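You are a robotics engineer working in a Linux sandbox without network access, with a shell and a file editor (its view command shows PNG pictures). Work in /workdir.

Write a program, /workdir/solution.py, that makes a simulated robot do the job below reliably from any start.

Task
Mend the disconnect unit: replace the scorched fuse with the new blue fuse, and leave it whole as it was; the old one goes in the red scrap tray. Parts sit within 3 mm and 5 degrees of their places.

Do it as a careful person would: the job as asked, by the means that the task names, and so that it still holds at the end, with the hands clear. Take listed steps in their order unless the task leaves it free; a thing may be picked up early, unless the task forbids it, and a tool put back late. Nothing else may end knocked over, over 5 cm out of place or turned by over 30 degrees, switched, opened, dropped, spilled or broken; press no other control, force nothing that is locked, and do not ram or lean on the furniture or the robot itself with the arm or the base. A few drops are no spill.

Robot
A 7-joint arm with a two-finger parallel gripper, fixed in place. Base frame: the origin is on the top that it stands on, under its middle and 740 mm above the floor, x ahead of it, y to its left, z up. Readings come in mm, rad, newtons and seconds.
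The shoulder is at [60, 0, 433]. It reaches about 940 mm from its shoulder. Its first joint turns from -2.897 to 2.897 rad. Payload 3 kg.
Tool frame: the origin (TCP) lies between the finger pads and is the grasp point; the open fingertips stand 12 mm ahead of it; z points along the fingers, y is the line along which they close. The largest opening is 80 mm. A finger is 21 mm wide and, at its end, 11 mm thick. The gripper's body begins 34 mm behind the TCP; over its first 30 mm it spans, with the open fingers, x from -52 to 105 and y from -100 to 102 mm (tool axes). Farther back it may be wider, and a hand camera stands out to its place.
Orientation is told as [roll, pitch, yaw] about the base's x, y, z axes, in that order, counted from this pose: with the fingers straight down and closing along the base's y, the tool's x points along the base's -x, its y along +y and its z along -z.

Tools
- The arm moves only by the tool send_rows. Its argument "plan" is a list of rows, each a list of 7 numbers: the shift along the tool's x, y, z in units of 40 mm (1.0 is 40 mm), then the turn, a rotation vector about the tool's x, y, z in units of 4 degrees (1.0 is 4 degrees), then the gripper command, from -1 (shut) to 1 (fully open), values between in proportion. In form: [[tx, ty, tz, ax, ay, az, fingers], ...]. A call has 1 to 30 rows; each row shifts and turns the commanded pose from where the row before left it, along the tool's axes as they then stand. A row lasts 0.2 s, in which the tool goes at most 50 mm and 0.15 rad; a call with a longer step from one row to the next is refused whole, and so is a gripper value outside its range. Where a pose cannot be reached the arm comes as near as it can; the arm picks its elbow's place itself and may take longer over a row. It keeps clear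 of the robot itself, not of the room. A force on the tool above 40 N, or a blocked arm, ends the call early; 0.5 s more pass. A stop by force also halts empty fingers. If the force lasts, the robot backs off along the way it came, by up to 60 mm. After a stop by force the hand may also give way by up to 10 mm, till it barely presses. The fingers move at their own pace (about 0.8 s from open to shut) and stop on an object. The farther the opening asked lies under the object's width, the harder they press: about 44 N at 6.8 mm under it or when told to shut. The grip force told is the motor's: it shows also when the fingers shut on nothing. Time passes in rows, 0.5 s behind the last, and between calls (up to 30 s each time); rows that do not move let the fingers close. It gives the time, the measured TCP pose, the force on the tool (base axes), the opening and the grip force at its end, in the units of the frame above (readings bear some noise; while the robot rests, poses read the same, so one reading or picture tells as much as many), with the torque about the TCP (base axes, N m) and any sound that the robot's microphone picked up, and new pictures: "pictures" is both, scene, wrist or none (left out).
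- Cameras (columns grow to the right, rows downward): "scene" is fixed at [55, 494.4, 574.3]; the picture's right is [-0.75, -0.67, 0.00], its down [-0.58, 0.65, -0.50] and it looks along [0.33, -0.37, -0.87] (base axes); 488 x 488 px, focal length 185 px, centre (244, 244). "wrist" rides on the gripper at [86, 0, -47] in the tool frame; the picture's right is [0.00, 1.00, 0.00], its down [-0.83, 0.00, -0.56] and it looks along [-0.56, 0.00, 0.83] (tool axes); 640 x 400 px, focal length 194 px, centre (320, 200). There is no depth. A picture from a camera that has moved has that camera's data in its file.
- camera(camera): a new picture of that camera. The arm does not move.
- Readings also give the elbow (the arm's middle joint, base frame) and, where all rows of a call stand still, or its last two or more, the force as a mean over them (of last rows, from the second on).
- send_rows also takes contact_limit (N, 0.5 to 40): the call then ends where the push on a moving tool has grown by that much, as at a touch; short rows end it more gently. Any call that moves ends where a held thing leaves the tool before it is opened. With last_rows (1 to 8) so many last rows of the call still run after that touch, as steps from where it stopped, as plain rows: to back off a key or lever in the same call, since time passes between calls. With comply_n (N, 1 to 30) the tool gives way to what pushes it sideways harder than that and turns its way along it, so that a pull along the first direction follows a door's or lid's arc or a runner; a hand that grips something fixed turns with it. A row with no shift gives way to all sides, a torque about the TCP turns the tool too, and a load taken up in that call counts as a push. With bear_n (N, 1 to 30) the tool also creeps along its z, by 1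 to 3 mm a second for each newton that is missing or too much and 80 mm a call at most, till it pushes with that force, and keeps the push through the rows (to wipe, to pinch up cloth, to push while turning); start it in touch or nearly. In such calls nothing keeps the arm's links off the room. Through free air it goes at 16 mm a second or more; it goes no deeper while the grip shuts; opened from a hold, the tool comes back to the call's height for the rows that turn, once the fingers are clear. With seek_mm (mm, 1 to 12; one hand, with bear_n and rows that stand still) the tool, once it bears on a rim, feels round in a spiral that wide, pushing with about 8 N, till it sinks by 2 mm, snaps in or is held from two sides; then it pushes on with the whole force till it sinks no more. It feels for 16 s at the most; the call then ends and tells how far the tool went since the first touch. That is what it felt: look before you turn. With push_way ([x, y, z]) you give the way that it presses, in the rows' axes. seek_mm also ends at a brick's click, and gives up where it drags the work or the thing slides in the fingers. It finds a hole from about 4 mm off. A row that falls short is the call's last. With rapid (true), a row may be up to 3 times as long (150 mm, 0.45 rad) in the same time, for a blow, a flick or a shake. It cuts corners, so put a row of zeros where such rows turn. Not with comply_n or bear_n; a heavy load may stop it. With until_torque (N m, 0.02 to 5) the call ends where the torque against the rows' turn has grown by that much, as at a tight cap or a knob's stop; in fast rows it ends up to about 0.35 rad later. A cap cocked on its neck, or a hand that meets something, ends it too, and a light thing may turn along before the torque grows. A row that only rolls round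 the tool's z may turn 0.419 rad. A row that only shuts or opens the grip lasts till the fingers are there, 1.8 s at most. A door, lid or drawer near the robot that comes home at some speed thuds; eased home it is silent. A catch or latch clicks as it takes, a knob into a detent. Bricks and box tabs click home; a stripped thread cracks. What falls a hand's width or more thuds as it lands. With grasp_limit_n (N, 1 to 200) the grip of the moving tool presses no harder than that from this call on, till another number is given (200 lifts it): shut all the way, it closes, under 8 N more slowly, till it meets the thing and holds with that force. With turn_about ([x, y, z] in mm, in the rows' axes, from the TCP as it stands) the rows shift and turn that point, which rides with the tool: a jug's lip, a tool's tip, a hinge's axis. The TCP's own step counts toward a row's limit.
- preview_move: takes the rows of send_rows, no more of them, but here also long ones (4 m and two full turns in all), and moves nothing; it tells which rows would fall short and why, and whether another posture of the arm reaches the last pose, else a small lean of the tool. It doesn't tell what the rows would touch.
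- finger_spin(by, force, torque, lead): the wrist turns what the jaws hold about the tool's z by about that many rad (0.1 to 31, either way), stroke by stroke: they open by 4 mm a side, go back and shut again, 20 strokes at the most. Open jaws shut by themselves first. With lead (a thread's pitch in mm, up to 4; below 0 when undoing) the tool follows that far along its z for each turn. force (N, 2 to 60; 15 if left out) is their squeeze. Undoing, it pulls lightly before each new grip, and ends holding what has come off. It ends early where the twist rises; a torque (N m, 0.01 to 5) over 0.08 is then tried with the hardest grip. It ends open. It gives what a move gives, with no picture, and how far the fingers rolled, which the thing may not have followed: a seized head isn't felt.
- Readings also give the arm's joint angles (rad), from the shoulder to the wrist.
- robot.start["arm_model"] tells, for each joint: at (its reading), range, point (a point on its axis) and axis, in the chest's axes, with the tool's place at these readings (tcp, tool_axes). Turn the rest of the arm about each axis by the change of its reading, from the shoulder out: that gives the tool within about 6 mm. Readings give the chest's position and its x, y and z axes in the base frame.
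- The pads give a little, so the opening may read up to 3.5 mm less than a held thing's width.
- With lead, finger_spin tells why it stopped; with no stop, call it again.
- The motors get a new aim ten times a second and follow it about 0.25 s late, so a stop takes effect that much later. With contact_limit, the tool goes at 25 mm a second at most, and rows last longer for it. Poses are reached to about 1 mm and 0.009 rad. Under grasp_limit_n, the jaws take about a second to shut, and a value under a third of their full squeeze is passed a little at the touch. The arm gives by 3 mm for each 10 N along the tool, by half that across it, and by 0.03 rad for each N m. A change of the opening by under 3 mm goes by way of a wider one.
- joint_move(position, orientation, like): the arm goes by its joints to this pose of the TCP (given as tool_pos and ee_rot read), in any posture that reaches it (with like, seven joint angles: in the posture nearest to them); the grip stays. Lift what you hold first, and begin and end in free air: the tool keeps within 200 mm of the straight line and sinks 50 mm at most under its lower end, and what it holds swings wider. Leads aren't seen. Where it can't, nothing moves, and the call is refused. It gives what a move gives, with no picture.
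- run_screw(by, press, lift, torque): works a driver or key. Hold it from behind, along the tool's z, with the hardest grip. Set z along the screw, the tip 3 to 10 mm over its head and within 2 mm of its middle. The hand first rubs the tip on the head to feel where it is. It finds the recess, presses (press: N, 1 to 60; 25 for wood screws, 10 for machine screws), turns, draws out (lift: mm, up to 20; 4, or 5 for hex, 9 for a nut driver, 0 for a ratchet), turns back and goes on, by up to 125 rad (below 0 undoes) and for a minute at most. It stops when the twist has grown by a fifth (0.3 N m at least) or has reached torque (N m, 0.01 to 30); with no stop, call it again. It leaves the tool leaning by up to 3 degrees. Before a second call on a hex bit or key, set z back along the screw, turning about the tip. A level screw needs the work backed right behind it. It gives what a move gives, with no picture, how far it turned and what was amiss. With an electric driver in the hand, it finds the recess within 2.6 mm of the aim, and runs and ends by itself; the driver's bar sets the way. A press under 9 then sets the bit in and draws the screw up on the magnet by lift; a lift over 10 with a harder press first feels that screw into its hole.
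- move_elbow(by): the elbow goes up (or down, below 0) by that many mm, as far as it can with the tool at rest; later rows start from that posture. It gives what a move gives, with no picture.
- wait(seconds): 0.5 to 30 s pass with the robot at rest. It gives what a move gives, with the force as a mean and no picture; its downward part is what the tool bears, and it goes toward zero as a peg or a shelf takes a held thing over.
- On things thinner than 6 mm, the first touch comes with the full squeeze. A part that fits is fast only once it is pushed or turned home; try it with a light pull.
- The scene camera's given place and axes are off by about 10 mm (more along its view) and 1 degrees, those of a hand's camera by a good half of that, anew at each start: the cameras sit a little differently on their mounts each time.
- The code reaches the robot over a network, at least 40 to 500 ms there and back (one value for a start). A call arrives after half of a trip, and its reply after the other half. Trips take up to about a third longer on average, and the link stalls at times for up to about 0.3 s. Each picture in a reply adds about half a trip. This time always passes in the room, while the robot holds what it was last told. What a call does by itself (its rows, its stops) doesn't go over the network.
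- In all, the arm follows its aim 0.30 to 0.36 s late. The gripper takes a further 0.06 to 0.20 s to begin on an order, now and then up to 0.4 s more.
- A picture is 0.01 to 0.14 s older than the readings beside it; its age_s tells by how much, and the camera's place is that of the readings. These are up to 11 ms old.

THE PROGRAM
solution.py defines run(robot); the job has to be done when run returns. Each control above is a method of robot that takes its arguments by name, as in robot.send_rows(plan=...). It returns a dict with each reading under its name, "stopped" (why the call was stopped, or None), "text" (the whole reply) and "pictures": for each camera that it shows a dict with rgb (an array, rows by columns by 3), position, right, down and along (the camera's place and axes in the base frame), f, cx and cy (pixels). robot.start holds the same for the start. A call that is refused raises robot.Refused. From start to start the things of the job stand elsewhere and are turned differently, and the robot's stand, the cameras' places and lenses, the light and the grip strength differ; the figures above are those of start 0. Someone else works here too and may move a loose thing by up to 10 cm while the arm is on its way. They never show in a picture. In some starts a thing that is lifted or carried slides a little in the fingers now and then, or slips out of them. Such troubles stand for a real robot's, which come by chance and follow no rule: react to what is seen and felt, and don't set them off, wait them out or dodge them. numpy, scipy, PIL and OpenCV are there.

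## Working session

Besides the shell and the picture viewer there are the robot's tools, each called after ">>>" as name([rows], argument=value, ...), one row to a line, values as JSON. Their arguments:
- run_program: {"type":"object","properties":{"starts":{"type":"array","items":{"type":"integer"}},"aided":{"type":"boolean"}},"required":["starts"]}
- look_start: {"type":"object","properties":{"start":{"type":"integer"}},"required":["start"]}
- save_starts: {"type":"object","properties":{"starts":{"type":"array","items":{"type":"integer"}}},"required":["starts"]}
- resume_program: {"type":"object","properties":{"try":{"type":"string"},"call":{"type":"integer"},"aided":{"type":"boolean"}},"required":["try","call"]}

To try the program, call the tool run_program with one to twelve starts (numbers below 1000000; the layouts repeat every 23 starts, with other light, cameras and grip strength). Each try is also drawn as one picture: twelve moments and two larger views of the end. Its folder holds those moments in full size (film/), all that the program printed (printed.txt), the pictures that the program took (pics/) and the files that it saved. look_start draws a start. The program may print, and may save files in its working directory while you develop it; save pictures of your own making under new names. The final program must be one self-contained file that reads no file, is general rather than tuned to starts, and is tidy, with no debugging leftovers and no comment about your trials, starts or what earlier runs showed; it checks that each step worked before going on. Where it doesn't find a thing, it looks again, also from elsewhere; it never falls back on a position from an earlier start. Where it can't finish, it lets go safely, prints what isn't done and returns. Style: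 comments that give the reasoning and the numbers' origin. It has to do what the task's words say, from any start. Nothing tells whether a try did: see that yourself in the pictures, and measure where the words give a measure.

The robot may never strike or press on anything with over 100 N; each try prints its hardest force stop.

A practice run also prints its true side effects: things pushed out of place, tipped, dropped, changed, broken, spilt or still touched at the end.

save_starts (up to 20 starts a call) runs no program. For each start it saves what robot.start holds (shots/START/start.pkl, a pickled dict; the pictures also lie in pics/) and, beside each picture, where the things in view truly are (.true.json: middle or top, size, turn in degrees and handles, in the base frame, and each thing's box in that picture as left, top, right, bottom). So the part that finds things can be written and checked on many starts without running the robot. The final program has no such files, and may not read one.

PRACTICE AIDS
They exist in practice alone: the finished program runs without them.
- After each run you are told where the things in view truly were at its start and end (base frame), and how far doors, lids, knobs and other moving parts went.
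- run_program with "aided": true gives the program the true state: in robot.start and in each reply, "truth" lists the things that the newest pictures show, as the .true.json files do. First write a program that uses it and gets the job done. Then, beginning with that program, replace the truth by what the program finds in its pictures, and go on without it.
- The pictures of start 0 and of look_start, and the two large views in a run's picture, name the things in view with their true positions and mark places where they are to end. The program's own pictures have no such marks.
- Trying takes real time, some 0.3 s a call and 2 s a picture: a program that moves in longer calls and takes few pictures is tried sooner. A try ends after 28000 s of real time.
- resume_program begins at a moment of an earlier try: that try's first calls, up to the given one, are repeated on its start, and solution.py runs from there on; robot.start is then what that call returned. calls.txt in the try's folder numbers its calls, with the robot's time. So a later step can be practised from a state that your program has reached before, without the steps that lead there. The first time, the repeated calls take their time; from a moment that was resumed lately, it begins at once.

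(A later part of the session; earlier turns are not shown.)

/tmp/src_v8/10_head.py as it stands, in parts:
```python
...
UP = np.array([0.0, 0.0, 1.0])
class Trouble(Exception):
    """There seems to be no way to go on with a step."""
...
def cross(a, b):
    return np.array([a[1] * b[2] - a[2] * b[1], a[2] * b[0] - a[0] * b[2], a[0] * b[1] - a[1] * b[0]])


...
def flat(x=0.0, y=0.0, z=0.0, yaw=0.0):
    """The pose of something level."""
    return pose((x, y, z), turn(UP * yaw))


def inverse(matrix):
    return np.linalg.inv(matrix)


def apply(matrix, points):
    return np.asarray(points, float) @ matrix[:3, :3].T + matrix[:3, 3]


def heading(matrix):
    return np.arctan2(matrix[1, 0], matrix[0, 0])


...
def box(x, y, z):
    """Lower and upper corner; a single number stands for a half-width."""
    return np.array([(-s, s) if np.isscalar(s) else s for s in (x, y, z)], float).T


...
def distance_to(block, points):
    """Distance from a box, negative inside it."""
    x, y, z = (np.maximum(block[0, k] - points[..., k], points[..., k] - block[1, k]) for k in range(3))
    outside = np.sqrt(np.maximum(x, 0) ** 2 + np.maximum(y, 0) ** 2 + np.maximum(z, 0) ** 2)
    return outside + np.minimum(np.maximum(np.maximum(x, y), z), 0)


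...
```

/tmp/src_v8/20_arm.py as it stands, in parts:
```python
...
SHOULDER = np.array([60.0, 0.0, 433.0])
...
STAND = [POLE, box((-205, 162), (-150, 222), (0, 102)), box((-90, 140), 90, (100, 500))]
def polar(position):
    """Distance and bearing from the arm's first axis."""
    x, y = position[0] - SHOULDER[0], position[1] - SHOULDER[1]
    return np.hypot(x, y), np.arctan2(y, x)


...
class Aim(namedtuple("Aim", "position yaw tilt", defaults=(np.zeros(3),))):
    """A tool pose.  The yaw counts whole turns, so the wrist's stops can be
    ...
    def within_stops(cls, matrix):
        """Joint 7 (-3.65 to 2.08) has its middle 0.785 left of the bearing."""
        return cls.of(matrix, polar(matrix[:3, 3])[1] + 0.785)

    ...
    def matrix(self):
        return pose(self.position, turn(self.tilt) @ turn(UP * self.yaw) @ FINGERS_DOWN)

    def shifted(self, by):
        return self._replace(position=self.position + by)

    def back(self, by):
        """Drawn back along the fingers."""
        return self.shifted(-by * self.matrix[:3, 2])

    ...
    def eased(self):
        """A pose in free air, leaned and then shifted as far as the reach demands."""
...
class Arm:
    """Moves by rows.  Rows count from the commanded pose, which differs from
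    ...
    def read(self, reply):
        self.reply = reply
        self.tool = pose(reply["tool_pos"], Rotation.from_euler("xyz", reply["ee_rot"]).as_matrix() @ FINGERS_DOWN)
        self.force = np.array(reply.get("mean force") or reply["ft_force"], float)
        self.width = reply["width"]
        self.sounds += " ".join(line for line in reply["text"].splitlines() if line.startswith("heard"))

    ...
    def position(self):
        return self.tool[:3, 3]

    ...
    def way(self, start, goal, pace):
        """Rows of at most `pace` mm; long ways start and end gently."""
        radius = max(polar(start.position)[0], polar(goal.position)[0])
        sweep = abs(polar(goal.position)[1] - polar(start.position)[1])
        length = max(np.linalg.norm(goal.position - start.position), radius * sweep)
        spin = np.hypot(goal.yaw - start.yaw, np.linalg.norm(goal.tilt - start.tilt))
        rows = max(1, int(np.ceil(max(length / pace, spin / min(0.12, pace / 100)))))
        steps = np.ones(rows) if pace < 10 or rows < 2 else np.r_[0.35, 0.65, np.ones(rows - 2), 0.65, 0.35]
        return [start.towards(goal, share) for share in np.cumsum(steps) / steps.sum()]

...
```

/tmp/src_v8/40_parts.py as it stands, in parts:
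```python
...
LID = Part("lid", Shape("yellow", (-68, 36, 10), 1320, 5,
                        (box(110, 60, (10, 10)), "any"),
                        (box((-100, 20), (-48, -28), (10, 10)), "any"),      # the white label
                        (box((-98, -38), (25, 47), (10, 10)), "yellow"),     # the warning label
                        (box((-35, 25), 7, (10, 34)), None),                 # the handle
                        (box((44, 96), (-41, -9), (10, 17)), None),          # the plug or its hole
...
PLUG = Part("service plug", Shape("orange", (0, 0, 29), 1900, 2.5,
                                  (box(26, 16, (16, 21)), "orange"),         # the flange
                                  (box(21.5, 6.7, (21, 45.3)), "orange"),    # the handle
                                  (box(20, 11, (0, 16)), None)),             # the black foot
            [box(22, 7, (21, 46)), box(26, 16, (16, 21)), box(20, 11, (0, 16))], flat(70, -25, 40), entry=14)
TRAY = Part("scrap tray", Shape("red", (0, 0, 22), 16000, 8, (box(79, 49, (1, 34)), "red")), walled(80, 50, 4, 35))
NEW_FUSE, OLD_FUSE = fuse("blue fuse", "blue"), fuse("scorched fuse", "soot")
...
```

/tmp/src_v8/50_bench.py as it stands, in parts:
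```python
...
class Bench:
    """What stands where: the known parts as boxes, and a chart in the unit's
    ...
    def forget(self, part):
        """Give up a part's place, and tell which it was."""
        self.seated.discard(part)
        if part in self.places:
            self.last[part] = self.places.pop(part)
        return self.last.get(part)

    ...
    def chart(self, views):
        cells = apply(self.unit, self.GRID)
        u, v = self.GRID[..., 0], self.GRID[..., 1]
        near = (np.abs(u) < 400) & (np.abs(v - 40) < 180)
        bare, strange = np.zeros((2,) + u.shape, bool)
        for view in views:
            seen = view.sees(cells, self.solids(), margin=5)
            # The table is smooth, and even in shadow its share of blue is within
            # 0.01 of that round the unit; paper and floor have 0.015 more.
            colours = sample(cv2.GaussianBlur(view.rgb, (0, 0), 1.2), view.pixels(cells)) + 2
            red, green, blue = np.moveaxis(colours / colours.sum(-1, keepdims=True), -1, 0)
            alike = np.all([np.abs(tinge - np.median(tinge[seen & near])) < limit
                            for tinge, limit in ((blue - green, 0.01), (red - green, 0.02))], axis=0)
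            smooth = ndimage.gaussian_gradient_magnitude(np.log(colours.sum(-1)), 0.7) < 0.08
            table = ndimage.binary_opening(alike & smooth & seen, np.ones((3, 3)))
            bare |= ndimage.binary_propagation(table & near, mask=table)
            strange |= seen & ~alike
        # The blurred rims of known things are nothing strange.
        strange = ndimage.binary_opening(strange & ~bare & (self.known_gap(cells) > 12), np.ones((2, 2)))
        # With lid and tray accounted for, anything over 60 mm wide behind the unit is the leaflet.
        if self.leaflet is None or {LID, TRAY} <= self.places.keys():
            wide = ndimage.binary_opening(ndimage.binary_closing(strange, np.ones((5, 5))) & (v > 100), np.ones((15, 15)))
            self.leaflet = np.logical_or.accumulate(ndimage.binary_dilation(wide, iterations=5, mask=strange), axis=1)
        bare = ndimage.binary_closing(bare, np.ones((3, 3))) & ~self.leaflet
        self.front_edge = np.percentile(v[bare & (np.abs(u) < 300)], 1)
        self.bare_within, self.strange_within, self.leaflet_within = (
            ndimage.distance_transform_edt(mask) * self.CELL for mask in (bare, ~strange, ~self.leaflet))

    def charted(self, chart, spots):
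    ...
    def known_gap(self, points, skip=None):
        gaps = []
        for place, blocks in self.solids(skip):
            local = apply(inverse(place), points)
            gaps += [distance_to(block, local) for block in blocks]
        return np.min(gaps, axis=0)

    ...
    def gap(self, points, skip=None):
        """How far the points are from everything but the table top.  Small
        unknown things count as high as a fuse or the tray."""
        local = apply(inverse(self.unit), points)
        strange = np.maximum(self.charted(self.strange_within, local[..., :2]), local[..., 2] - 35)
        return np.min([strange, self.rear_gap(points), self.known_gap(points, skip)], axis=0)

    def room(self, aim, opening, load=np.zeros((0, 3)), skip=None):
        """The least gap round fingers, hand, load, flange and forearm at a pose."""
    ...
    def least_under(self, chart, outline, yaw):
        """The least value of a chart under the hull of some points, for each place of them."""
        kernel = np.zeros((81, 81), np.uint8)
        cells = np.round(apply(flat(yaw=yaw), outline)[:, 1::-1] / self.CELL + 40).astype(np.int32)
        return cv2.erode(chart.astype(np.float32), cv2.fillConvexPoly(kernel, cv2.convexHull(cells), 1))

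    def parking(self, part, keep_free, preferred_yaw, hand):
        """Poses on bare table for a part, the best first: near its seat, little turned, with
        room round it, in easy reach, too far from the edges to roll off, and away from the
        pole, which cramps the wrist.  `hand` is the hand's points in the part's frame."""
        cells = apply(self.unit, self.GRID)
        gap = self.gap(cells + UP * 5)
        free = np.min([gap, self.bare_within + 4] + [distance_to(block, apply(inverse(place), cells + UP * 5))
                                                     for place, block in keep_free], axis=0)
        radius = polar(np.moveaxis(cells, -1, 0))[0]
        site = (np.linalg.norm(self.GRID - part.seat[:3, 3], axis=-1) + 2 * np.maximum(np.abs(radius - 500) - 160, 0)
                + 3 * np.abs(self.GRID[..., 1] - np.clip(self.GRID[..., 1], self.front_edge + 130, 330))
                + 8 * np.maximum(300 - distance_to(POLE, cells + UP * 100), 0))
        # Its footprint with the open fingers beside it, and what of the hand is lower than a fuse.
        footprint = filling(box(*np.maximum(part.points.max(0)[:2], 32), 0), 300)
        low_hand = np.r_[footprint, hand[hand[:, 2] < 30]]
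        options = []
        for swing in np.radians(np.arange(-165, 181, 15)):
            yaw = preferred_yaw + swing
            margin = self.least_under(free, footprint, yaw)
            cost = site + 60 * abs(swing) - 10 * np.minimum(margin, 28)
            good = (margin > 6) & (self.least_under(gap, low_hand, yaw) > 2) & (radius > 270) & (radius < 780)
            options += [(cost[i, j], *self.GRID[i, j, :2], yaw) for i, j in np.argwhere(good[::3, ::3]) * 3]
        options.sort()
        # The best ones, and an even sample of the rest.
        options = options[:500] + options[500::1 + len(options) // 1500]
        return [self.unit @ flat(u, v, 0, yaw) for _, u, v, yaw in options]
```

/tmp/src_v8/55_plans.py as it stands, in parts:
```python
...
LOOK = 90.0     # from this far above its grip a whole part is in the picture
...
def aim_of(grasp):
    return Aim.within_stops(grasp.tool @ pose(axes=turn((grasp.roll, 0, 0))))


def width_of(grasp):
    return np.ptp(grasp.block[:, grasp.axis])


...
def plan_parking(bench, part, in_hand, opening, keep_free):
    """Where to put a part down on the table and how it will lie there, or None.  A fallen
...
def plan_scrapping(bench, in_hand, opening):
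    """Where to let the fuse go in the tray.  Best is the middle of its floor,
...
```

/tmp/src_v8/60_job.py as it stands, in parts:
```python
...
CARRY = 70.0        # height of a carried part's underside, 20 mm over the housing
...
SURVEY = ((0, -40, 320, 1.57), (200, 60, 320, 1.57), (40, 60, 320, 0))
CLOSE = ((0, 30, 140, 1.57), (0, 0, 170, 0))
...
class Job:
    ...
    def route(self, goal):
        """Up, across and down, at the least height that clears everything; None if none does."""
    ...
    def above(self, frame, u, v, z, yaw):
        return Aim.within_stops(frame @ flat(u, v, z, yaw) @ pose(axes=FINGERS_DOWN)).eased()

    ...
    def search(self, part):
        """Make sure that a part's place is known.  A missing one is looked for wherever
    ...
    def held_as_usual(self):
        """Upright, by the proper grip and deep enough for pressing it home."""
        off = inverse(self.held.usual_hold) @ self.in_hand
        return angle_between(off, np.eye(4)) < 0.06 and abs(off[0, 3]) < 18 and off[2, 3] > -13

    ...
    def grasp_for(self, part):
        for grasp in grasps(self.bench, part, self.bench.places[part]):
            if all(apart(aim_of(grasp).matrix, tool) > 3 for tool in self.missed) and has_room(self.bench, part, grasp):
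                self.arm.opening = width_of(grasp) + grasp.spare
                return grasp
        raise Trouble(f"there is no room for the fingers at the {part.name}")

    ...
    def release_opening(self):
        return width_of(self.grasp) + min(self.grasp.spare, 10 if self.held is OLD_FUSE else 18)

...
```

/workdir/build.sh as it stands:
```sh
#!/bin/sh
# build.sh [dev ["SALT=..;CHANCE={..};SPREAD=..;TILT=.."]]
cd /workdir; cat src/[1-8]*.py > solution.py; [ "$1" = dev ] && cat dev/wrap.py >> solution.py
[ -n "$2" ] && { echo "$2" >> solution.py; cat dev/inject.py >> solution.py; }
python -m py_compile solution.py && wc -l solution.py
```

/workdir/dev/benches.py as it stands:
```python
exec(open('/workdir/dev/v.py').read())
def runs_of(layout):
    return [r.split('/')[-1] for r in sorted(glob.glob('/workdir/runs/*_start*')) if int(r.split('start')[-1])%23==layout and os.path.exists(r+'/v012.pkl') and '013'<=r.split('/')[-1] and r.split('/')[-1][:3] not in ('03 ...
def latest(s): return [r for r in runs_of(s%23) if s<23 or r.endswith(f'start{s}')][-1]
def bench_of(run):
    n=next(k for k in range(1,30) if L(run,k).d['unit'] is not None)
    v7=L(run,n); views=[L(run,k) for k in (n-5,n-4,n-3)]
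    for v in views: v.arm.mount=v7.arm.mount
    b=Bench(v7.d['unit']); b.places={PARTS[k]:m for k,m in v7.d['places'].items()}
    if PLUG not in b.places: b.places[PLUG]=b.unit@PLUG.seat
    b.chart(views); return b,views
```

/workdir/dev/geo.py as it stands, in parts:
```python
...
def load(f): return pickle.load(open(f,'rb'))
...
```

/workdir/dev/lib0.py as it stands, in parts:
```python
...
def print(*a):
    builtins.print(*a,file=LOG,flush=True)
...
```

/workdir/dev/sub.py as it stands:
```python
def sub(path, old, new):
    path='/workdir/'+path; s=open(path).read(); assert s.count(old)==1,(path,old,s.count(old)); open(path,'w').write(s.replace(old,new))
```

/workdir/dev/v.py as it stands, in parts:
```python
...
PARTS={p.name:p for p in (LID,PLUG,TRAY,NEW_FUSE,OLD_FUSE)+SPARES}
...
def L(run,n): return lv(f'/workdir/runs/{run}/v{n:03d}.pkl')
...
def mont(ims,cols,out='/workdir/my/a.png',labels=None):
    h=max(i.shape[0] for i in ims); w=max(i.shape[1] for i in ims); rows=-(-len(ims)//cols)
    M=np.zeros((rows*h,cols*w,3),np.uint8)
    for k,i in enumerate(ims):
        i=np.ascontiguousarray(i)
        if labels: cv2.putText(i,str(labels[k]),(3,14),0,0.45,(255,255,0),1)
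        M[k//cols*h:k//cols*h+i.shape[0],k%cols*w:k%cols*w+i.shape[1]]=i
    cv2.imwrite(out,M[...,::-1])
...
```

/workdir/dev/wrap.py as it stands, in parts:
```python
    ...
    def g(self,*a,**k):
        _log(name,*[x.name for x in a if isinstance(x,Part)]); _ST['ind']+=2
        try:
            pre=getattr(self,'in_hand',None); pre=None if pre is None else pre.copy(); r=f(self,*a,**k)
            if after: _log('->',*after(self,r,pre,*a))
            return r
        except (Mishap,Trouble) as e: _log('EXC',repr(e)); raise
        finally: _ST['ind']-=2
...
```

```bash
cd /workdir; python3 - <<'E'
exec(open('dev/sub.py').read())
sub('src/20_arm.py','''        radius = max(polar(start.position)[0], polar(goal.position)[0])
        sweep = abs(polar(goal.position)[1] - polar(start.position)[1])
        length = max(np.linalg.norm(goal.position - start.position), radius * sweep)
''','''        (r0, b0), (r1, b1) = polar(start.position), polar(goal.position)
        length = np.linalg.norm((max(r0, r1) * (b1 - b0), r1 - r0, goal.position[2] - start.position[2]))
''')
E
cat > dev/cross.py <<'E'
# offline: plan the whole job on mixed layouts.  cross.py seed count
exec(open('/workdir/dev/benches.py').read())
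import time,copy
class FakeArm: way=Arm.way
cache='/tmp/benches.pkl'
if not os.path.exists(cache):
    B=[]
    for s in range(23):
        b,_=bench_of(latest(s)); d=dict(b.__dict__); d['places']={p.name:inverse(b.unit)@m for p,m in b.places.items()}
        for k in ('seated','last','fallen'): d.pop(k)
        B.append(d)
    pickle.dump(B,open(cache,'wb'))
B=pickle.load(open(cache,'rb'))
def make(i,j,k,m):
    b=Bench(B[i]['unit'])
    for key in ('leaflet','front_edge','bare_within','strange_within','leaflet_within'): setattr(b,key,B[j][key])
    for name,mm in B[j]['places'].items():
        if name in ('green fuse','yellow fuse'): b.places[PARTS[name]]=b.unit@mm
    for part,src in ((TRAY,m),(NEW_FUSE,k)):
        if part.name not in B[src]['places']: return None
        P=b.unit@B[src]['places'][part.name]
        if b.gap(apply(P,part.points)).min()<12 or not 230<polar(P[:3,3])[0]<780: return None
        b.places[part]=P
    cells=apply(b.unit,b.GRID[b.leaflet])
    if min(distance_to(blk,cells+UP*101).min() for blk in STAND)<10: return None
    return b
def simulate(b):
    j=Job.__new__(Job); j.bench=b; j.held=None; j.missed=[]; j.arm=FakeArm(); j.arm.opening=j.arm.width=80; notes=[]
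    for st in SURVEY+CLOSE:
        a=j.above(b.unit,*st)
        if j.room(a)<5: notes.append(f'calib{st[:3]} {j.room(a):.0f}')
    j.arm.aim=a
    def go(aim,what):
        if not j.route(aim): raise Trouble('route '+what)
        j.arm.aim=aim
    def take(part):
        j.arm.opening=32; g=j.grasp=j.grasp_for(part); go(aim_of(g).back(LOOK).eased(),'to '+part.name)
        if g.cost>15: notes.append(f'{part.name} cost {g.cost:.0f}')
        j.held=part; j.in_hand=inverse(aim_of(g).matrix)@b.forget(part); j.arm.width=width_of(g)
        j.in_hand=j.in_hand@flat(yaw=np.pi*(part is not LID and j.in_hand[1,1]<-0.9))
        j.arm.aim=aim_of(g).shifted(UP*max(CARRY-b.last[part][2,3],30)).eased()
    def park():
        part=j.held; keep=[(b.places[NEW_FUSE],box(45,45,50))] if NEW_FUSE in b.places else []
        if LID in b.seated and (plan:=plan_parking(b,LID,LID.usual_hold,32,keep)): keep.append((plan[1],box(120,70,50)))
        plan=plan_parking(b,part,j.in_hand,j.release_opening(),keep)
        if not plan: raise Trouble('no parking '+part.name)
        go(plan[0].shifted(UP*CARRY).eased(),'park '+part.name); b.places[part]=plan[1]; j.held=None; j.arm.aim=plan[0].back(LOOK).eased()
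    def seat(part):
        for _ in range(3):
            take(part)
            if j.held_as_usual(): break
            park()
        else: raise Trouble('never usual '+part.name)
        home=b.unit@part.seat; go(Aim.within_stops(flat(z=max(CARRY-home[2,3],30))@home@inverse(j.in_hand)),'seat '+part.name)
        a=Aim.within_stops(home@inverse(j.in_hand)); r=b.room(a,j.release_opening())
        if r<2: notes.append(f'seat {part.name} room {r:.0f}')
        b.places[part]=home; b.seated.add(part); j.held=None; j.arm.aim=a.back(LOOK).eased()
    try:
        take(PLUG); park(); take(LID); park(); take(OLD_FUSE)
        aim=plan_scrapping(b,j.in_hand,j.release_opening()); go(aim.back(140).eased(),'over tray'); go(aim.shifted(UP*CARRY).eased(),'tray')
        b.places[OLD_FUSE]=aim.matrix@j.in_hand; j.held=None
        for p in NEW_FUSE,LID,PLUG: seat(p)
    except Trouble as e: notes.append('FAIL '+str(e))
    return notes
if __name__=='__main__':
    rng=np.random.default_rng(int(sys.argv[1])); n=0
    while n<int(sys.argv[2]):
        c=rng.integers(0,23,4); b=make(*c)
        if b is None: continue
        n+=1; t=time.time(); print(*c,simulate(b),'%.0fs'%(time.time()-t),flush=True)
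E
export OMP_NUM_THREADS=1; timeout 200 python3 dev/cross.py 0 4; (timeout 330 python3 dev/cross.py 1 200 > /tmp/c1.txt & timeout 330 python3 dev/cross.py 2 200 > /tmp/c2.txt; wait); cat /tmp/c1.txt /tmp/c2.txt | wc -l; cat /tmp/c1.txt /tmp/c2.txt | grep -v '\[\]'
```

```text
17 16 19 4 [] 7s
1 6 11 9 [] 5s
9 0 0 2 [] 5s
8 15 21 14 [] 4s
121
12 9 11 0 ['FAIL no parking lid'] 7s
5 13 10 19 ['FAIL no parking lid'] 8s
3 22 20 17 ['FAIL no parking lid'] 8s
13 22 17 6 ['FAIL no parking lid'] 8s
10 22 8 6 ['FAIL no parking lid'] 8s
5 18 16 14 ['FAIL no parking lid'] 10s
1 13 10 0 ['FAIL no parking lid'] 11s
10 7 10 20 ['FAIL no parking lid'] 8s
10 9 14 1 ['FAIL no parking lid'] 8s
21 22 19 15 ['FAIL no parking lid'] 11s
2 16 14 4 ['FAIL no parking lid'] 8s
10 4 9 5 ['FAIL no parking lid'] 11s
8 22 17 6 ['FAIL no parking lid'] 7s
1 21 0 3 ['FAIL no parking lid'] 7s
5 16 10 20 ['FAIL no parking lid'] 7s
9 22 17 0 ['FAIL no parking lid'] 7s
10 4 21 18 ['FAIL no parking lid'] 9s
22 5 21 3 ['FAIL no parking lid'] 10s
5 17 6 19 ['FAIL no parking lid'] 7s
10 18 11 15 ['FAIL no parking lid'] 8s
```

```bash
cd /workdir; cat > dev/crossmap.py <<'E'
exec(open('/workdir/dev/cross.py').read().split("if __name__")[0])
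def draw(b,extra=()):
    cells=apply(b.unit,b.GRID); im=np.zeros(b.GRID.shape[:2]+(3,),np.uint8)+40
    im[b.bare_within>0]=(200,190,150); im[b.strange_within==0]=(120,120,255); im[b.leaflet]=(255,255,255)
    r=polar(np.moveaxis(cells,-1,0))[0]; im[(r<270)|(r>780)]//=2
    im[b.known_gap(cells+UP*5)<=0]=(200,40,40)
    if NEW_FUSE in b.places: im[distance_to(box(45,13,30),apply(inverse(b.places[NEW_FUSE]),cells))<=0]=(0,0,255)
    for P,blk in extra: im[distance_to(blk,apply(inverse(P),cells+UP*5))<=0]=(0,200,0)
    return cv2.resize(im.transpose(1,0,2)[::-1],None,fx=1.4,fy=1.4,interpolation=cv2.INTER_NEAREST)
ims=[];lab=[]
for l in [l for f in sys.argv[1:] for l in open(f) if 'FAIL' in l][:12]:
    c=list(map(int,l.split()[:4])); ims.append(draw(make(*c))); lab.append(str(c))
mont(ims,3,labels=lab)
E
python3 dev/crossmap.py /tmp/c1.txt /tmp/c2.txt
```

```text
(no output)
```

View /workdir/my/a.png

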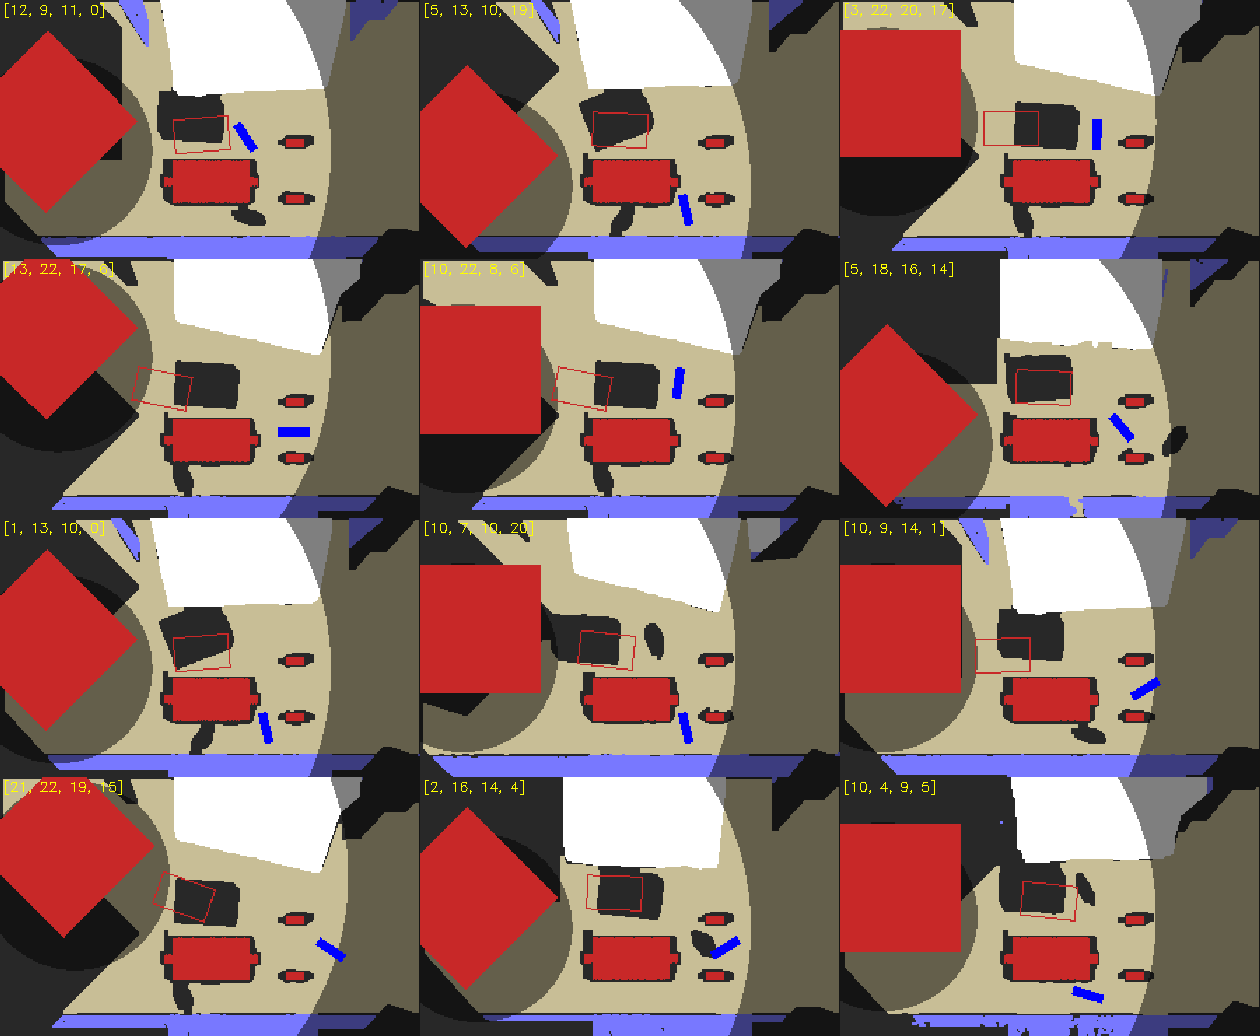

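```bash
cd /workdir; python3 - <<'E'
exec(open('dev/sub.py').read())
sub('dev/cross.py','''    return b
def simulate''','''    cells=apply(b.unit,b.GRID); v=b.GRID[...,1]
    bare=(v>b.front_edge)&(v<480)&~b.leaflet&(b.strange_within>0)&(b.known_gap(cells+UP*2)>9)
    b.bare_within=ndimage.distance_transform_edt(bare)*b.CELL
    return b
def simulate''')
sub('dev/cross.py','''    rng=np.random.default_rng(int(sys.argv[1])); n=0
''','''    if not sys.argv[1].isdigit():
        for l in [l for f in sys.argv[1:] for l in open(f) if 'FAIL' in l]:
            c=list(map(int,l.split()[:4])); t=time.time(); print(*c,simulate(make(*c)),'%.0fs'%(time.time()-t),flush=True)
        sys.exit()
    rng=np.random.default_rng(int(sys.argv[1])); n=0
''')
E
export OMP_NUM_THREADS=1; (python3 dev/cross.py /tmp/c1.txt > /tmp/d1.txt & python3 dev/cross.py /tmp/c2.txt > /tmp/d2.txt; wait); cat /tmp/d1.txt /tmp/d2.txt; python3 dev/crossmap.py /tmp/d1.txt /tmp/d2.txt
python3 - <<'E'
exec(open('/workdir/dev/cross.py').read().split("if __name__")[0])
for i,d in enumerate(B):
    b=Bench(d['unit']); base=apply(inverse(b.unit),SHOULDER)
    lf=b.GRID[d['leaflet']]
    print(i,'shoulder',base[:2].round(),'yaw %.0f'%np.degrees(heading(b.unit)),'front %.0f'%d['front_edge'],'leaf u %.0f..%.0f v %.0f'%(lf[:,0].min(),lf[:,0].max(),lf[:,1].min()),'tray',d['places']['scrap tray'][:2,3].round(),'blue',d['places']['blue fuse'][:2,3].round() if 'blue fuse' in d['places'] else None)
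E
```

```text
12 9 11 0 ['FAIL no parking lid'] 12s
5 13 10 19 [] 7s
3 22 20 17 [] 6s
13 22 17 6 [] 6s
10 22 8 6 ['FAIL no parking lid'] 11s
5 18 16 14 [] 13s
1 13 10 0 ['FAIL no parking lid'] 14s
10 7 10 20 ['FAIL no parking lid'] 11s
10 9 14 1 [] 5s
21 22 19 15 [] 5s
2 16 14 4 ['FAIL no parking lid'] 10s
10 4 9 5 ['FAIL no parking lid'] 15s
8 22 17 6 [] 6s
1 21 0 3 ['FAIL no parking lid'] 10s
5 16 10 20 ['FAIL no parking lid'] 15s
9 22 17 0 [] 6s
10 4 21 18 [] 5s
22 5 21 3 ['FAIL no parking lid'] 13s
5 17 6 19 ['FAIL no parking lid'] 15s
10 18 11 15 ['FAIL no parking lid'] 11s
0 shoulder [-380.   70.] yaw 90 front -152 leaf u -272..136 v 268 tray [-27. 134.] blue [192.  34.]
1 shoulder [-438.   87.] yaw 45 front -152 leaf u -500..96 v 268 tray [-138.  126.] blue [ 97. 179.]
2 shoulder [-437.   88.] yaw 45 front -152 leaf u -488..136 v 276 tray [-31. 162.] blue [249.  30.]
3 shoulder [-480.  170.] yaw 90 front -152 leaf u -268..248 v 240 tray [-106.  148.] blue [235.  35.]
4 shoulder [-338.  238.] yaw 45 front -152 leaf u -112..444 v 276 tray [-47. 188.] blue [ 97. 192.]
5 shoulder [-438.  -12.] yaw 45 front -152 leaf u -272..264 v 256 tray [ -5. 165.] blue [138. 182.]
6 shoulder [-387.  138.] yaw 45 front -152 leaf u -328..208 v 352 tray [-140.  148.] blue [ 87. 170.]
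7 shoulder [-438.  138.] yaw 45 front -152 leaf u -180..424 v 252 tray [-119.  159.] blue [ 64. 160.]
8 shoulder [-438.  188.] yaw 45 front -152 leaf u -92..464 v 300 tray [-36. 205.] blue [135. 164.]
9 shoulder [-480.  170.] yaw 90 front -152 leaf u -144..384 v 244 tray [-51. 169.] blue [ 105. -103.]
10 shoulder [-480.  120.] yaw 90 front -152 leaf u -304..172 v 240 tray [-64. 138.] blue [156. -81.]
11 shoulder [-338.  237.] yaw 45 front -152 leaf u -152..324 v 328 tray [-108.  174.] blue [ 99. 127.]
12 shoulder [-438.   88.] yaw 45 front -152 leaf u -116..380 v 248 tray [-76. 147.] blue [125. 101.]
13 shoulder [-438.  238.] yaw 45 front -152 leaf u -172..344 v 268 tray [-38. 169.] blue [ -27. -114.]
14 shoulder [-438.  237.] yaw 45 front -152 leaf u -120..408 v 236 tray [-22. 152.] blue [270.  31.]
15 shoulder [-387.  187.] yaw 45 front -152 leaf u -288..296 v 284 tray [-78. 177.] blue [118. -74.]
16 shoulder [-430.  271.] yaw 90 front -152 leaf u -192..268 v 256 tray [ -3. 174.] blue [202.  38.]
17 shoulder [-320.  180.] yaw 0 front -152 leaf u -224..312 v 248 tray [-115.  151.] blue [236.  23.]
18 shoulder [-380.  270.] yaw 90 front -160 leaf u -144..316 v 260 tray [-31. 168.] blue [346.  -2.]
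19 shoulder [-387.   88.] yaw 45 front -152 leaf u -276..328 v 276 tray [-32. 147.] blue [342.  25.]
20 shoulder [-480.  271.] yaw 90 front -152 leaf u -244..212 v 252 tray [-70. 141.] blue [131. 134.]
21 shoulder [-388.  237.] yaw 45 front -152 leaf u -288..260 v 244 tray [-136.  136.] blue [  -3. -100.]
22 shoulder [-438.  -12.] yaw 45 front -152 leaf u -104..428 v 248 tray [-13. 151.] blue [ -79. -111.]
```

View /workdir/my/a.png

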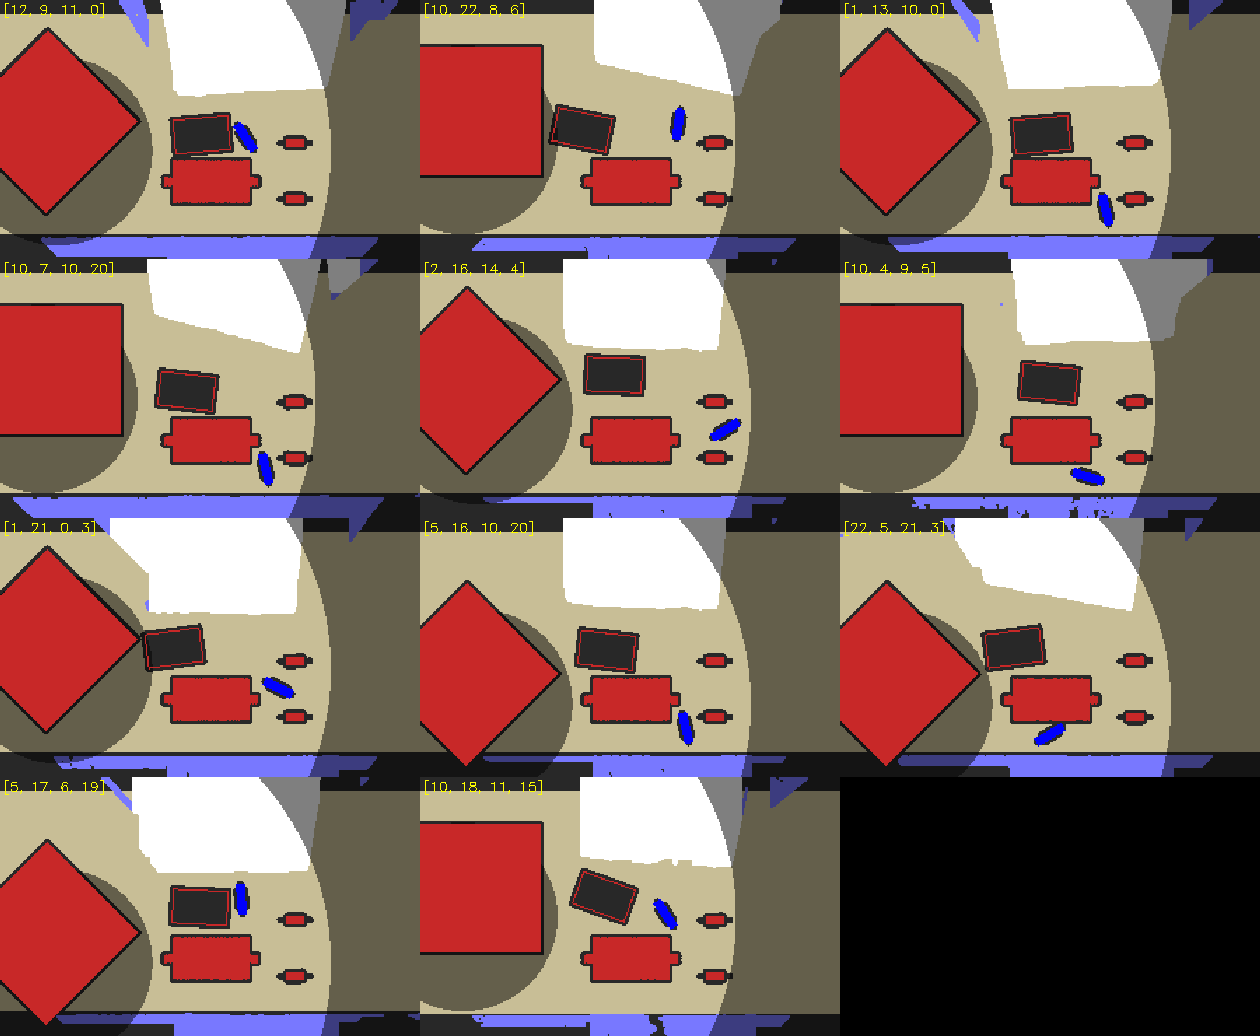

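```bash
cd /workdir; python3 - <<'E'
exec(open('dev/sub.py').read())
sub('src/50_bench.py','''        self.front_edge = np.percentile(v[bare & (np.abs(u) < 300)], 1)
        self.bare_within, self.strange_within, self.leaflet_within = (
            ndimage.distance_transform_edt(mask) * self.CELL for mask in (bare, ~strange, ~self.leaflet))
''','''        if not (bare & near).any():
            raise Trouble("the table can't be seen")
        # The floor beyond the front edge is in nothing's way.
        self.front_edge = np.percentile(v[bare & (np.abs(u) < 300)], 1)
        beyond = v < self.front_edge + 2 * self.CELL
        self.bare_within, self.strange_within, self.leaflet_within = (
            ndimage.distance_transform_edt(mask) * self.CELL for mask in (bare | beyond, ~strange | beyond, ~self.leaflet))
''')
sub('src/50_bench.py','''        options = []
        for swing in np.radians(np.arange(-165, 181, 15)):
            yaw = preferred_yaw + swing
            margin = self.least_under(free, footprint, yaw)
            cost = site + 60 * abs(swing) - 10 * np.minimum(margin, 28)
            good = (margin > 6) & (self.least_under(gap, low_hand, yaw) > 2) & (radius > 270) & (radius < 780)
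''','''        allowed = (radius > 270) & (radius < 780) & (inside > 25)
        options = []
        for swing in np.radians(np.arange(-165, 181, 15)):
            yaw = preferred_yaw + swing
            margin = self.least_under(free, footprint, yaw)
            # As a last resort it may stand out over the front edge, with its middle well inside.
            to_edge = inside + apply(flat(yaw=yaw), footprint)[:, 1].min()
            cost = site + 60 * abs(swing) - 10 * np.minimum(np.minimum(margin, to_edge), 28) + 1500 * (to_edge < 0)
            good = allowed & (margin > 6) & (self.least_under(gap, low_hand, yaw) > 2)
''')
sub('src/50_bench.py','''        radius = polar(np.moveaxis(cells, -1, 0))[0]
        site = (np.linalg.norm(self.GRID - part.seat[:3, 3], axis=-1) + 2 * np.maximum(np.abs(radius - 500) - 160, 0)
                + 3 * np.abs(self.GRID[..., 1] - np.clip(self.GRID[..., 1], self.front_edge + 130, 330))
''','''        radius, inside = polar(np.moveaxis(cells, -1, 0))[0], self.GRID[..., 1] - self.front_edge
        site = (np.linalg.norm(self.GRID - part.seat[:3, 3], axis=-1) + 2 * np.maximum(np.abs(radius - 500) - 160, 0)
                + 3 * np.abs(inside - np.clip(inside, 130, 480))
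''')
sub('dev/cross.py',"bare=(v>b.front_edge)&(v<480)","bare=(v<480)")
sub('dev/cross.py',"b.places[part]=plan[1]; j.held=None","b.places[part]=plan[1]; j.held=None; low=apply(inverse(b.unit)@plan[1],part.points)[:,1].min()-b.front_edge\n        if low<0: notes.append(f'{part.name} over {low:.0f} at {dd(b.unit,plan[1])[[0,1,5]]}')\n        pass")
E
rm /tmp/benches.pkl; export OMP_NUM_THREADS=1; python3 dev/cross.py 0 1; (python3 dev/cross.py /tmp/d1.txt > /tmp/e1.txt & python3 dev/cross.py /tmp/d2.txt > /tmp/e2.txt; wait); cat /tmp/e1.txt /tmp/e2.txt
```

```text
17 16 19 4 [] 6s
12 9 11 0 ['lid over -8 at [-240. -100.    0.]'] 5s
10 22 8 6 ['lid over -8 at [-240. -100.   -0.]'] 5s
1 13 10 0 ['lid over -8 at [-240. -100.    0.]'] 4s
10 7 10 20 ['lid over -8 at [-240. -100.   -0.]'] 5s
2 16 14 4 ['lid over -8 at [-240. -100.   -0.]'] 5s
10 4 9 5 ['lid over -8 at [-240. -100.   -0.]'] 5s
1 21 0 3 ['lid over -8 at [-240. -100.    0.]'] 4s
5 16 10 20 ['lid over -58 at [-144. -124.  -15.]'] 5s
22 5 21 3 ['lid over -68 at [-168. -100.  -45.]'] 5s
5 17 6 19 ['lid over -58 at [-144. -124.  -15.]'] 5s
10 18 11 15 [] 4s
```

```bash
cd /workdir; export OMP_NUM_THREADS=1; (timeout 560 python3 dev/cross.py 3 400 > /tmp/c1.txt & timeout 560 python3 dev/cross.py 4 400 > /tmp/c2.txt; wait); cat /tmp/c1.txt /tmp/c2.txt | wc -l; cat /tmp/c1.txt /tmp/c2.txt | grep -v '\[\]'
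./build.sh dev; cat >> solution.py <<'E'

_pp=plan_parking
def plan_parking(bench,part,in_hand,opening,keep_free):
    if part is LID: keep_free=keep_free+[(bench.unit,box(700,(40,700),50)),(bench.unit,box((150,700),700,50))]
    return _pp(bench,part,in_hand,opening,keep_free)
E
```

```text
229
10 8 20 11 ['lid over -8 at [-240. -100.   -0.]'] 4s
10 7 12 14 ['lid over -8 at [-240. -100.   -0.]'] 3s
2 9 21 19 ['lid over -8 at [-240. -100.   -0.]'] 4s
2 16 12 0 ['lid over -8 at [-240. -100.   -0.]'] 3s
12 18 13 4 ['lid over -0 at [-240. -100.    0.]'] 4s
10 9 14 14 ['lid over -8 at [-240. -100.   -0.]'] 6s
5 16 9 13 ['lid over -58 at [-144. -124.  -15.]'] 4s
1 13 12 16 ['lid over -8 at [-240. -100.    0.]'] 4s
1 9 11 14 ['lid over -8 at [-240. -100.    0.]'] 4s
22 16 10 14 ['lid over -58 at [-144. -124.  -15.]'] 4s
5 17 8 6 ['lid over -58 at [-144. -124.  -15.]'] 4s
2 17 12 19 ['lid over -8 at [-240. -100.   -0.]'] 5s
2 21 10 20 ['lid over -8 at [-240. -100.   -0.]'] 5s
12 17 3 0 ['lid over -8 at [-240. -100.    0.]'] 4s
10 7 12 8 ['lid over -8 at [-240. -100.   -0.]'] 5s
2 13 8 20 ['lid over -8 at [-240. -100.   -0.]'] 4s
22 21 12 17 ['lid over -58 at [-144. -124.  -15.]'] 4s
1 7 7 12 ['lid over -8 at [-240. -100.    0.]'] 5s
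10 13 4 19 ['lid over -8 at [-240. -100.   -0.]'] 5s
12 9 20 17 ['lid over -8 at [-240. -100.    0.]'] 6s
12 7 11 17 ['lid over -8 at [-240. -100.    0.]'] 6s
12 18 6 11 ['lid over -0 at [-240. -100.    0.]'] 6s
5 17 8 12 ['lid over -58 at [-144. -124.  -15.]'] 6s
12 13 16 4 ['lid over -8 at [-240. -100.    0.]'] 8s
1628 solution.py
```

>>> run_program(starts=[51,45,58,56,57,63], aided=true)

```text
start 51: the program ran to its end; ended at 393 s after 122 calls; force stops 0; side effects: none; picture: runs/044_start51/film.png
truly, at the start (base frame, mm): blue fuse middle [329.0, 545.0, 15.0], turned -66.0 degrees; grey lid middle [361.0, 318.0, 61.0], turned 45.0 degrees; orange service plug middle [428.0, 350.0, 63.0], turned 45.0 degrees; red scrap tray top [240.0, 432.0, 4.0], turned 39.0 degrees; red scrap tray middle [240.0, 432.0, 18.0], turned 39.0 degrees; yellow fuse middle [566.0, 453.0, 15.0], turned 45.0 degrees; green fuse middle [453.0, 566.0, 15.0], turned 45.0 degrees; leaflet middle [117.0, 614.0, 133.0], turned 34.0 degrees
truly, at the end (base frame, mm): grey lid middle [361.0, 318.0, 61.0], turned 45.0 degrees; orange service plug middle [428.0, 350.0, 63.0], turned 45.0 degrees; scorched fuse middle [239.0, 429.0, 19.0], turned 39.0 degrees; red scrap tray top [240.0, 432.0, 4.0], turned 39.0 degrees; yellow fuse middle [566.0, 453.0, 15.0], turned 45.0 degrees; red scrap tray middle [240.0, 432.0, 18.0], turned 39.0 degrees; green fuse middle [453.0, 566.0, 15.0], turned 45.0 degrees; leaflet middle [117.0, 614.0, 133.0], turned 34.0 degrees
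The service plug slipped out of the fingers; trying again.

start 45: the program ran to its end; ended at 1958 s after 480 calls; force stops 0; side effects: none; picture: runs/044_start45/film.png
truly, at the start (base frame, mm): blue fuse middle [383.0, 183.0, 15.0], turned -23.0 degrees; grey lid middle [361.0, 318.0, 61.0], turned 45.0 degrees; orange service plug middle [428.0, 350.0, 63.0], turned 45.0 degrees; red scrap tray top [245.0, 416.0, 4.0], turned 41.0 degrees; leaflet middle [180.0, 677.0, 133.0], turned 32.0 degrees; red scrap tray middle [245.0, 416.0, 18.0], turned 41.0 degrees
truly, at the end (base frame, mm): blue fuse middle [383.0, 183.0, 15.0], turned -23.0 degrees; grey lid middle [360.0, 318.0, 62.0], turned 45.0 degrees; orange service plug middle [482.0, 485.0, 23.0], turned 45.0 degrees; red scrap tray top [245.0, 416.0, 4.0], turned 41.0 degrees; red scrap tray middle [245.0, 416.0, 18.0], turned 41.0 degrees; yellow fuse middle [566.0, 452.0, 15.0], turned 45.0 degrees; green fuse middle [453.0, 566.0, 15.0], turned 45.0 degrees; leaflet middle [180.0, 677.0, 133.0], turned 32.0 degrees
The lid can't be got to its place; trying again.
The lid can't be got to its place; trying again.
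Stopped: the lid can't be got to its place.  Not done: take the lid off; scrap the scorched fuse; fit the blue fuse; put the lid back; put the service plug back.

start 58: the program ran to its end; ended at 419 s after 132 calls; force stops 0; side effects: none; picture: runs/044_start58/film.png
truly, at the start (base frame, mm): blue fuse middle [448.0, 408.0, 15.0], turned -97.0 degrees; grey lid middle [431.0, 247.0, 61.0], turned 45.0 degrees; orange service plug middle [499.0, 279.0, 63.0], turned 45.0 degrees; red scrap tray top [274.0, 298.0, 4.0], turned 36.0 degrees; leaflet middle [247.0, 600.0, 133.0], turned 57.0 degrees; red scrap tray middle [274.0, 298.0, 18.0], turned 36.0 degrees; green fuse middle [523.0, 495.0, 15.0], turned 45.0 degrees
truly, at the end (base frame, mm): grey lid middle [431.0, 247.0, 61.0], turned 45.0 degrees; orange service plug middle [499.0, 279.0, 63.0], turned 45.0 degrees; scorched fuse middle [273.0, 298.0, 19.0], turned 36.0 degrees; red scrap tray top [274.0, 298.0, 4.0], turned 36.0 degrees; yellow fuse middle [636.0, 382.0, 15.0], turned 45.0 degrees; green fuse middle [523.0, 495.0, 15.0], turned 45.0 degrees; red scrap tray middle [274.0, 298.0, 18.0], turned 36.0 degrees; leaflet middle [247.0, 600.0, 133.0], turned 57.0 degrees

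start 56: the program ran to its end; ended at 346 s after 114 calls; force stops 0; side effects: none; picture: runs/044_start56/film.png
truly, at the start (base frame, mm): blue fuse middle [261.0, 636.0, 15.0], turned -167.0 degrees; grey lid middle [180.0, 480.0, 61.0], turned 90.0 degrees; orange service plug middle [205.0, 550.0, 63.0], turned 90.0 degrees; red scrap tray top [41.0, 416.0, 4.0], turned 84.0 degrees
truly, at the end (base frame, mm): grey lid middle [180.0, 480.0, 61.0], turned 90.0 degrees; orange service plug middle [205.0, 550.0, 63.0], turned 90.0 degrees; scorched fuse middle [41.0, 415.0, 19.0], turned 85.0 degrees; red scrap tray top [41.0, 416.0, 4.0], turned 84.0 degrees; yellow fuse middle [230.0, 720.0, 15.0], turned 90.0 degrees; red scrap tray middle [41.0, 416.0, 18.0], turned 84.0 degrees; green fuse middle [70.0, 720.0, 15.0], turned 90.0 degrees; leaflet middle [-157.0, 438.0, 133.0], turned 92.0 degrees

start 57: the program ran to its end; ended at 368 s after 130 calls; force stops 0; side effects: none; picture: runs/044_start57/film.png
truly, at the start (base frame, mm): blue fuse middle [447.0, 230.0, 15.0], turned 169.0 degrees; grey lid middle [467.0, 71.0, 61.0], turned 45.0 degrees; orange service plug middle [534.0, 102.0, 63.0], turned 45.0 degrees; red scrap tray top [269.0, 117.0, 4.0], turned 29.0 degrees
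truly, at the end (base frame, mm): grey lid middle [467.0, 71.0, 61.0], turned 45.0 degrees; orange service plug middle [534.0, 102.0, 63.0], turned 45.0 degrees; scorched fuse middle [279.0, 123.0, 19.0], turned -151.0 degrees; red scrap tray top [269.0, 117.0, 4.0], turned 29.0 degrees; yellow fuse middle [672.0, 205.0, 15.0], turned 45.0 degrees; green fuse middle [559.0, 318.0, 15.0], turned 45.0 degrees; red scrap tray middle [269.0, 117.0, 18.0], turned 29.0 degrees

start 63: the program ran to its end; ended at 347 s after 117 calls; force stops 0; side effects: none; picture: runs/044_start63/film.png
truly, at the start (base frame, mm): blue fuse middle [616.0, -157.0, 15.0], turned -1.0 degrees; grey lid middle [380.0, -180.0, 61.0], turned 0.0 degrees; orange service plug middle [450.0, -205.0, 63.0], turned 0.0 degrees; red scrap tray top [265.0, -28.0, 4.0], turned 0.0 degrees; leaflet middle [442.0, 159.0, 133.0], turned 0.0 degrees; green fuse middle [620.0, -70.0, 15.0], turned 0.0 degrees; red scrap tray middle [265.0, -28.0, 18.0], turned 0.0 degrees; yellow fuse middle [620.0, -230.0, 15.0], turned 0.0 degrees
truly, at the end (base frame, mm): grey lid middle [380.0, -180.0, 61.0], turned 0.0 degrees; orange service plug middle [450.0, -205.0, 63.0], turned 0.0 degrees; scorched fuse middle [265.0, -28.0, 19.0], turned 0.0 degrees; red scrap tray top [265.0, -28.0, 4.0], turned 0.0 degrees; yellow fuse middle [620.0, -230.0, 15.0], turned 0.0 degrees; green fuse middle [620.0, -70.0, 15.0], turned 0.0 degrees; red scrap tray middle [265.0, -28.0, 18.0], turned 0.0 degrees; leaflet middle [442.0, 159.0, 133.0], turned 0.0 degrees
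```

```bash
cd /workdir; python3 dev/stat.py 044 | grep -v "start45" | cut -c1-180 | grep -v "^ *[0-9.]* c[0-9]* *\(find_fallen\|-> at\)" | head -30; for s in 51 56 57 58 63; do grep -A2 "sight lid" runs/044_start$s/log.txt | grep -- '->' | cut -c1-130; done; python3 - <<'E'
exec(open('/workdir/dev/v.py').read())
import re
ims=[]
for s in 51,56,57,58:
    t=open(f'runs/044_start{s}/log.txt').read(); n=int(re.search(r'sight lid\n.*view (\d+)',t).group(1)); ims.append(L(f'044_start{s}',n).rgb.clip(0,255).astype(np.uint8))
mont(ims,2)
E
```

```text
044_start51 392.7 c122  end; real 414 cpu 92
       92.2 c21  Mishap('the service plug slipped out of the fingers')
     slide lid: (-6,9,0) (-6,12,0)
044_start56 345.9 c114  end; real 373 cpu 60
044_start57 367.8 c130  end; real 405 cpu 63
044_start58 418.7 c132  end; real 414 cpu 64
      280.2 c82  -> cost 14 w 14.0 spare 18 roll 0 tool in part [ 7.7 0. 29.3 0. 11.5 -0. ]
      291.8 c86  lid False hold [ -1.2  -0.   -5.3   0.  -11.5  -0. ] truth-est [-0.8 -0.1
      312.4 c93  -> True [-244.6 -112. 30.4 0. 11.5 0. ] lean 12 left at 0
044_start63 346.6 c117  end; real 387 cpu 66
      198.3 c58  -> True [-114.7 152.2 30.5 -0. 8.6 -0.5] lean 9 left at 8
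 219.3 c56       -> True [-144.1 -125.9    0.     0.     0.   -14.7] truth-est [-0.5  0.  -0. ] yaw -0.4
 309.2 c88         -> True [-144.4 -125.8    0.     0.     0.   -14.8] truth-est [-0.2 -0.1 -0. ] yaw -0.3
 151.3 c41       -> True [-252.6 -100.9    0.     0.     0.    -0. ] truth-est [ 0.5  0.2 -0. ] yaw -0.1
 254.1 c78         -> True [-252.3 -100.9    0.     0.     0.     0. ] truth-est [0.2 0.2 0. ] yaw -0.1
 149.0 c43       -> True [-287.4  -52.5    0.     0.     0.     0.1] truth-est [-0.4  0.1  0. ] yaw -0.1
 267.2 c90         -> True [-287.4  -52.6    0.     0.     0.     0.1] truth-est [-0.4  0.2  0. ] yaw -0.1
 274.6 c92         -> True [-247.3  -87.7    0.     0.     0.    -0.8] truth-est [-0.1  0.7  0. ] yaw -0.2
 279.2 c93         -> True [-247.1  -87.5    0.     0.     0.    -0.8] truth-est [-0.4  0.5  0. ] yaw -0.1
 157.8 c43       -> True [-251.9 -112.5    0.     0.     0.    -0.2] truth-est [-0.3  0.5  0. ] yaw 0.2
 262.0 c78         -> True [-252.  -112.5    0.     0.     0.    -0.3] truth-est [-0.3  0.5  0. ] yaw 0.3
 269.6 c80         -> True [-260.7  -35.7    0.     0.     0.    12.3] truth-est [-0.1  0.1  0. ] yaw -0.3
 274.9 c81         -> True [-260.3  -35.7    0.     0.     0.    12.3] truth-est [-0.5  0.2  0. ] yaw -0.2
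 312.4 c93         -> True [-251.2 -111.4    0.     0.     0.    -0.2] truth-est [-0.3  0.1 -0. ] yaw 0.2
 317.5 c94         -> True [-251.6 -111.7    0.     0.     0.    -0.2] truth-est [ 0.   0.5 -0. ] yaw 0.2
 155.4 c44       -> True [-252.3  -88.     0.     0.     0.    -0.2] truth-est [ 0.   0.3 -0. ] yaw 0.1
 261.6 c83         -> True [-252.3  -88.     0.     0.     0.    -0.3] truth-est [-0.   0.3 -0. ] yaw 0.2
```

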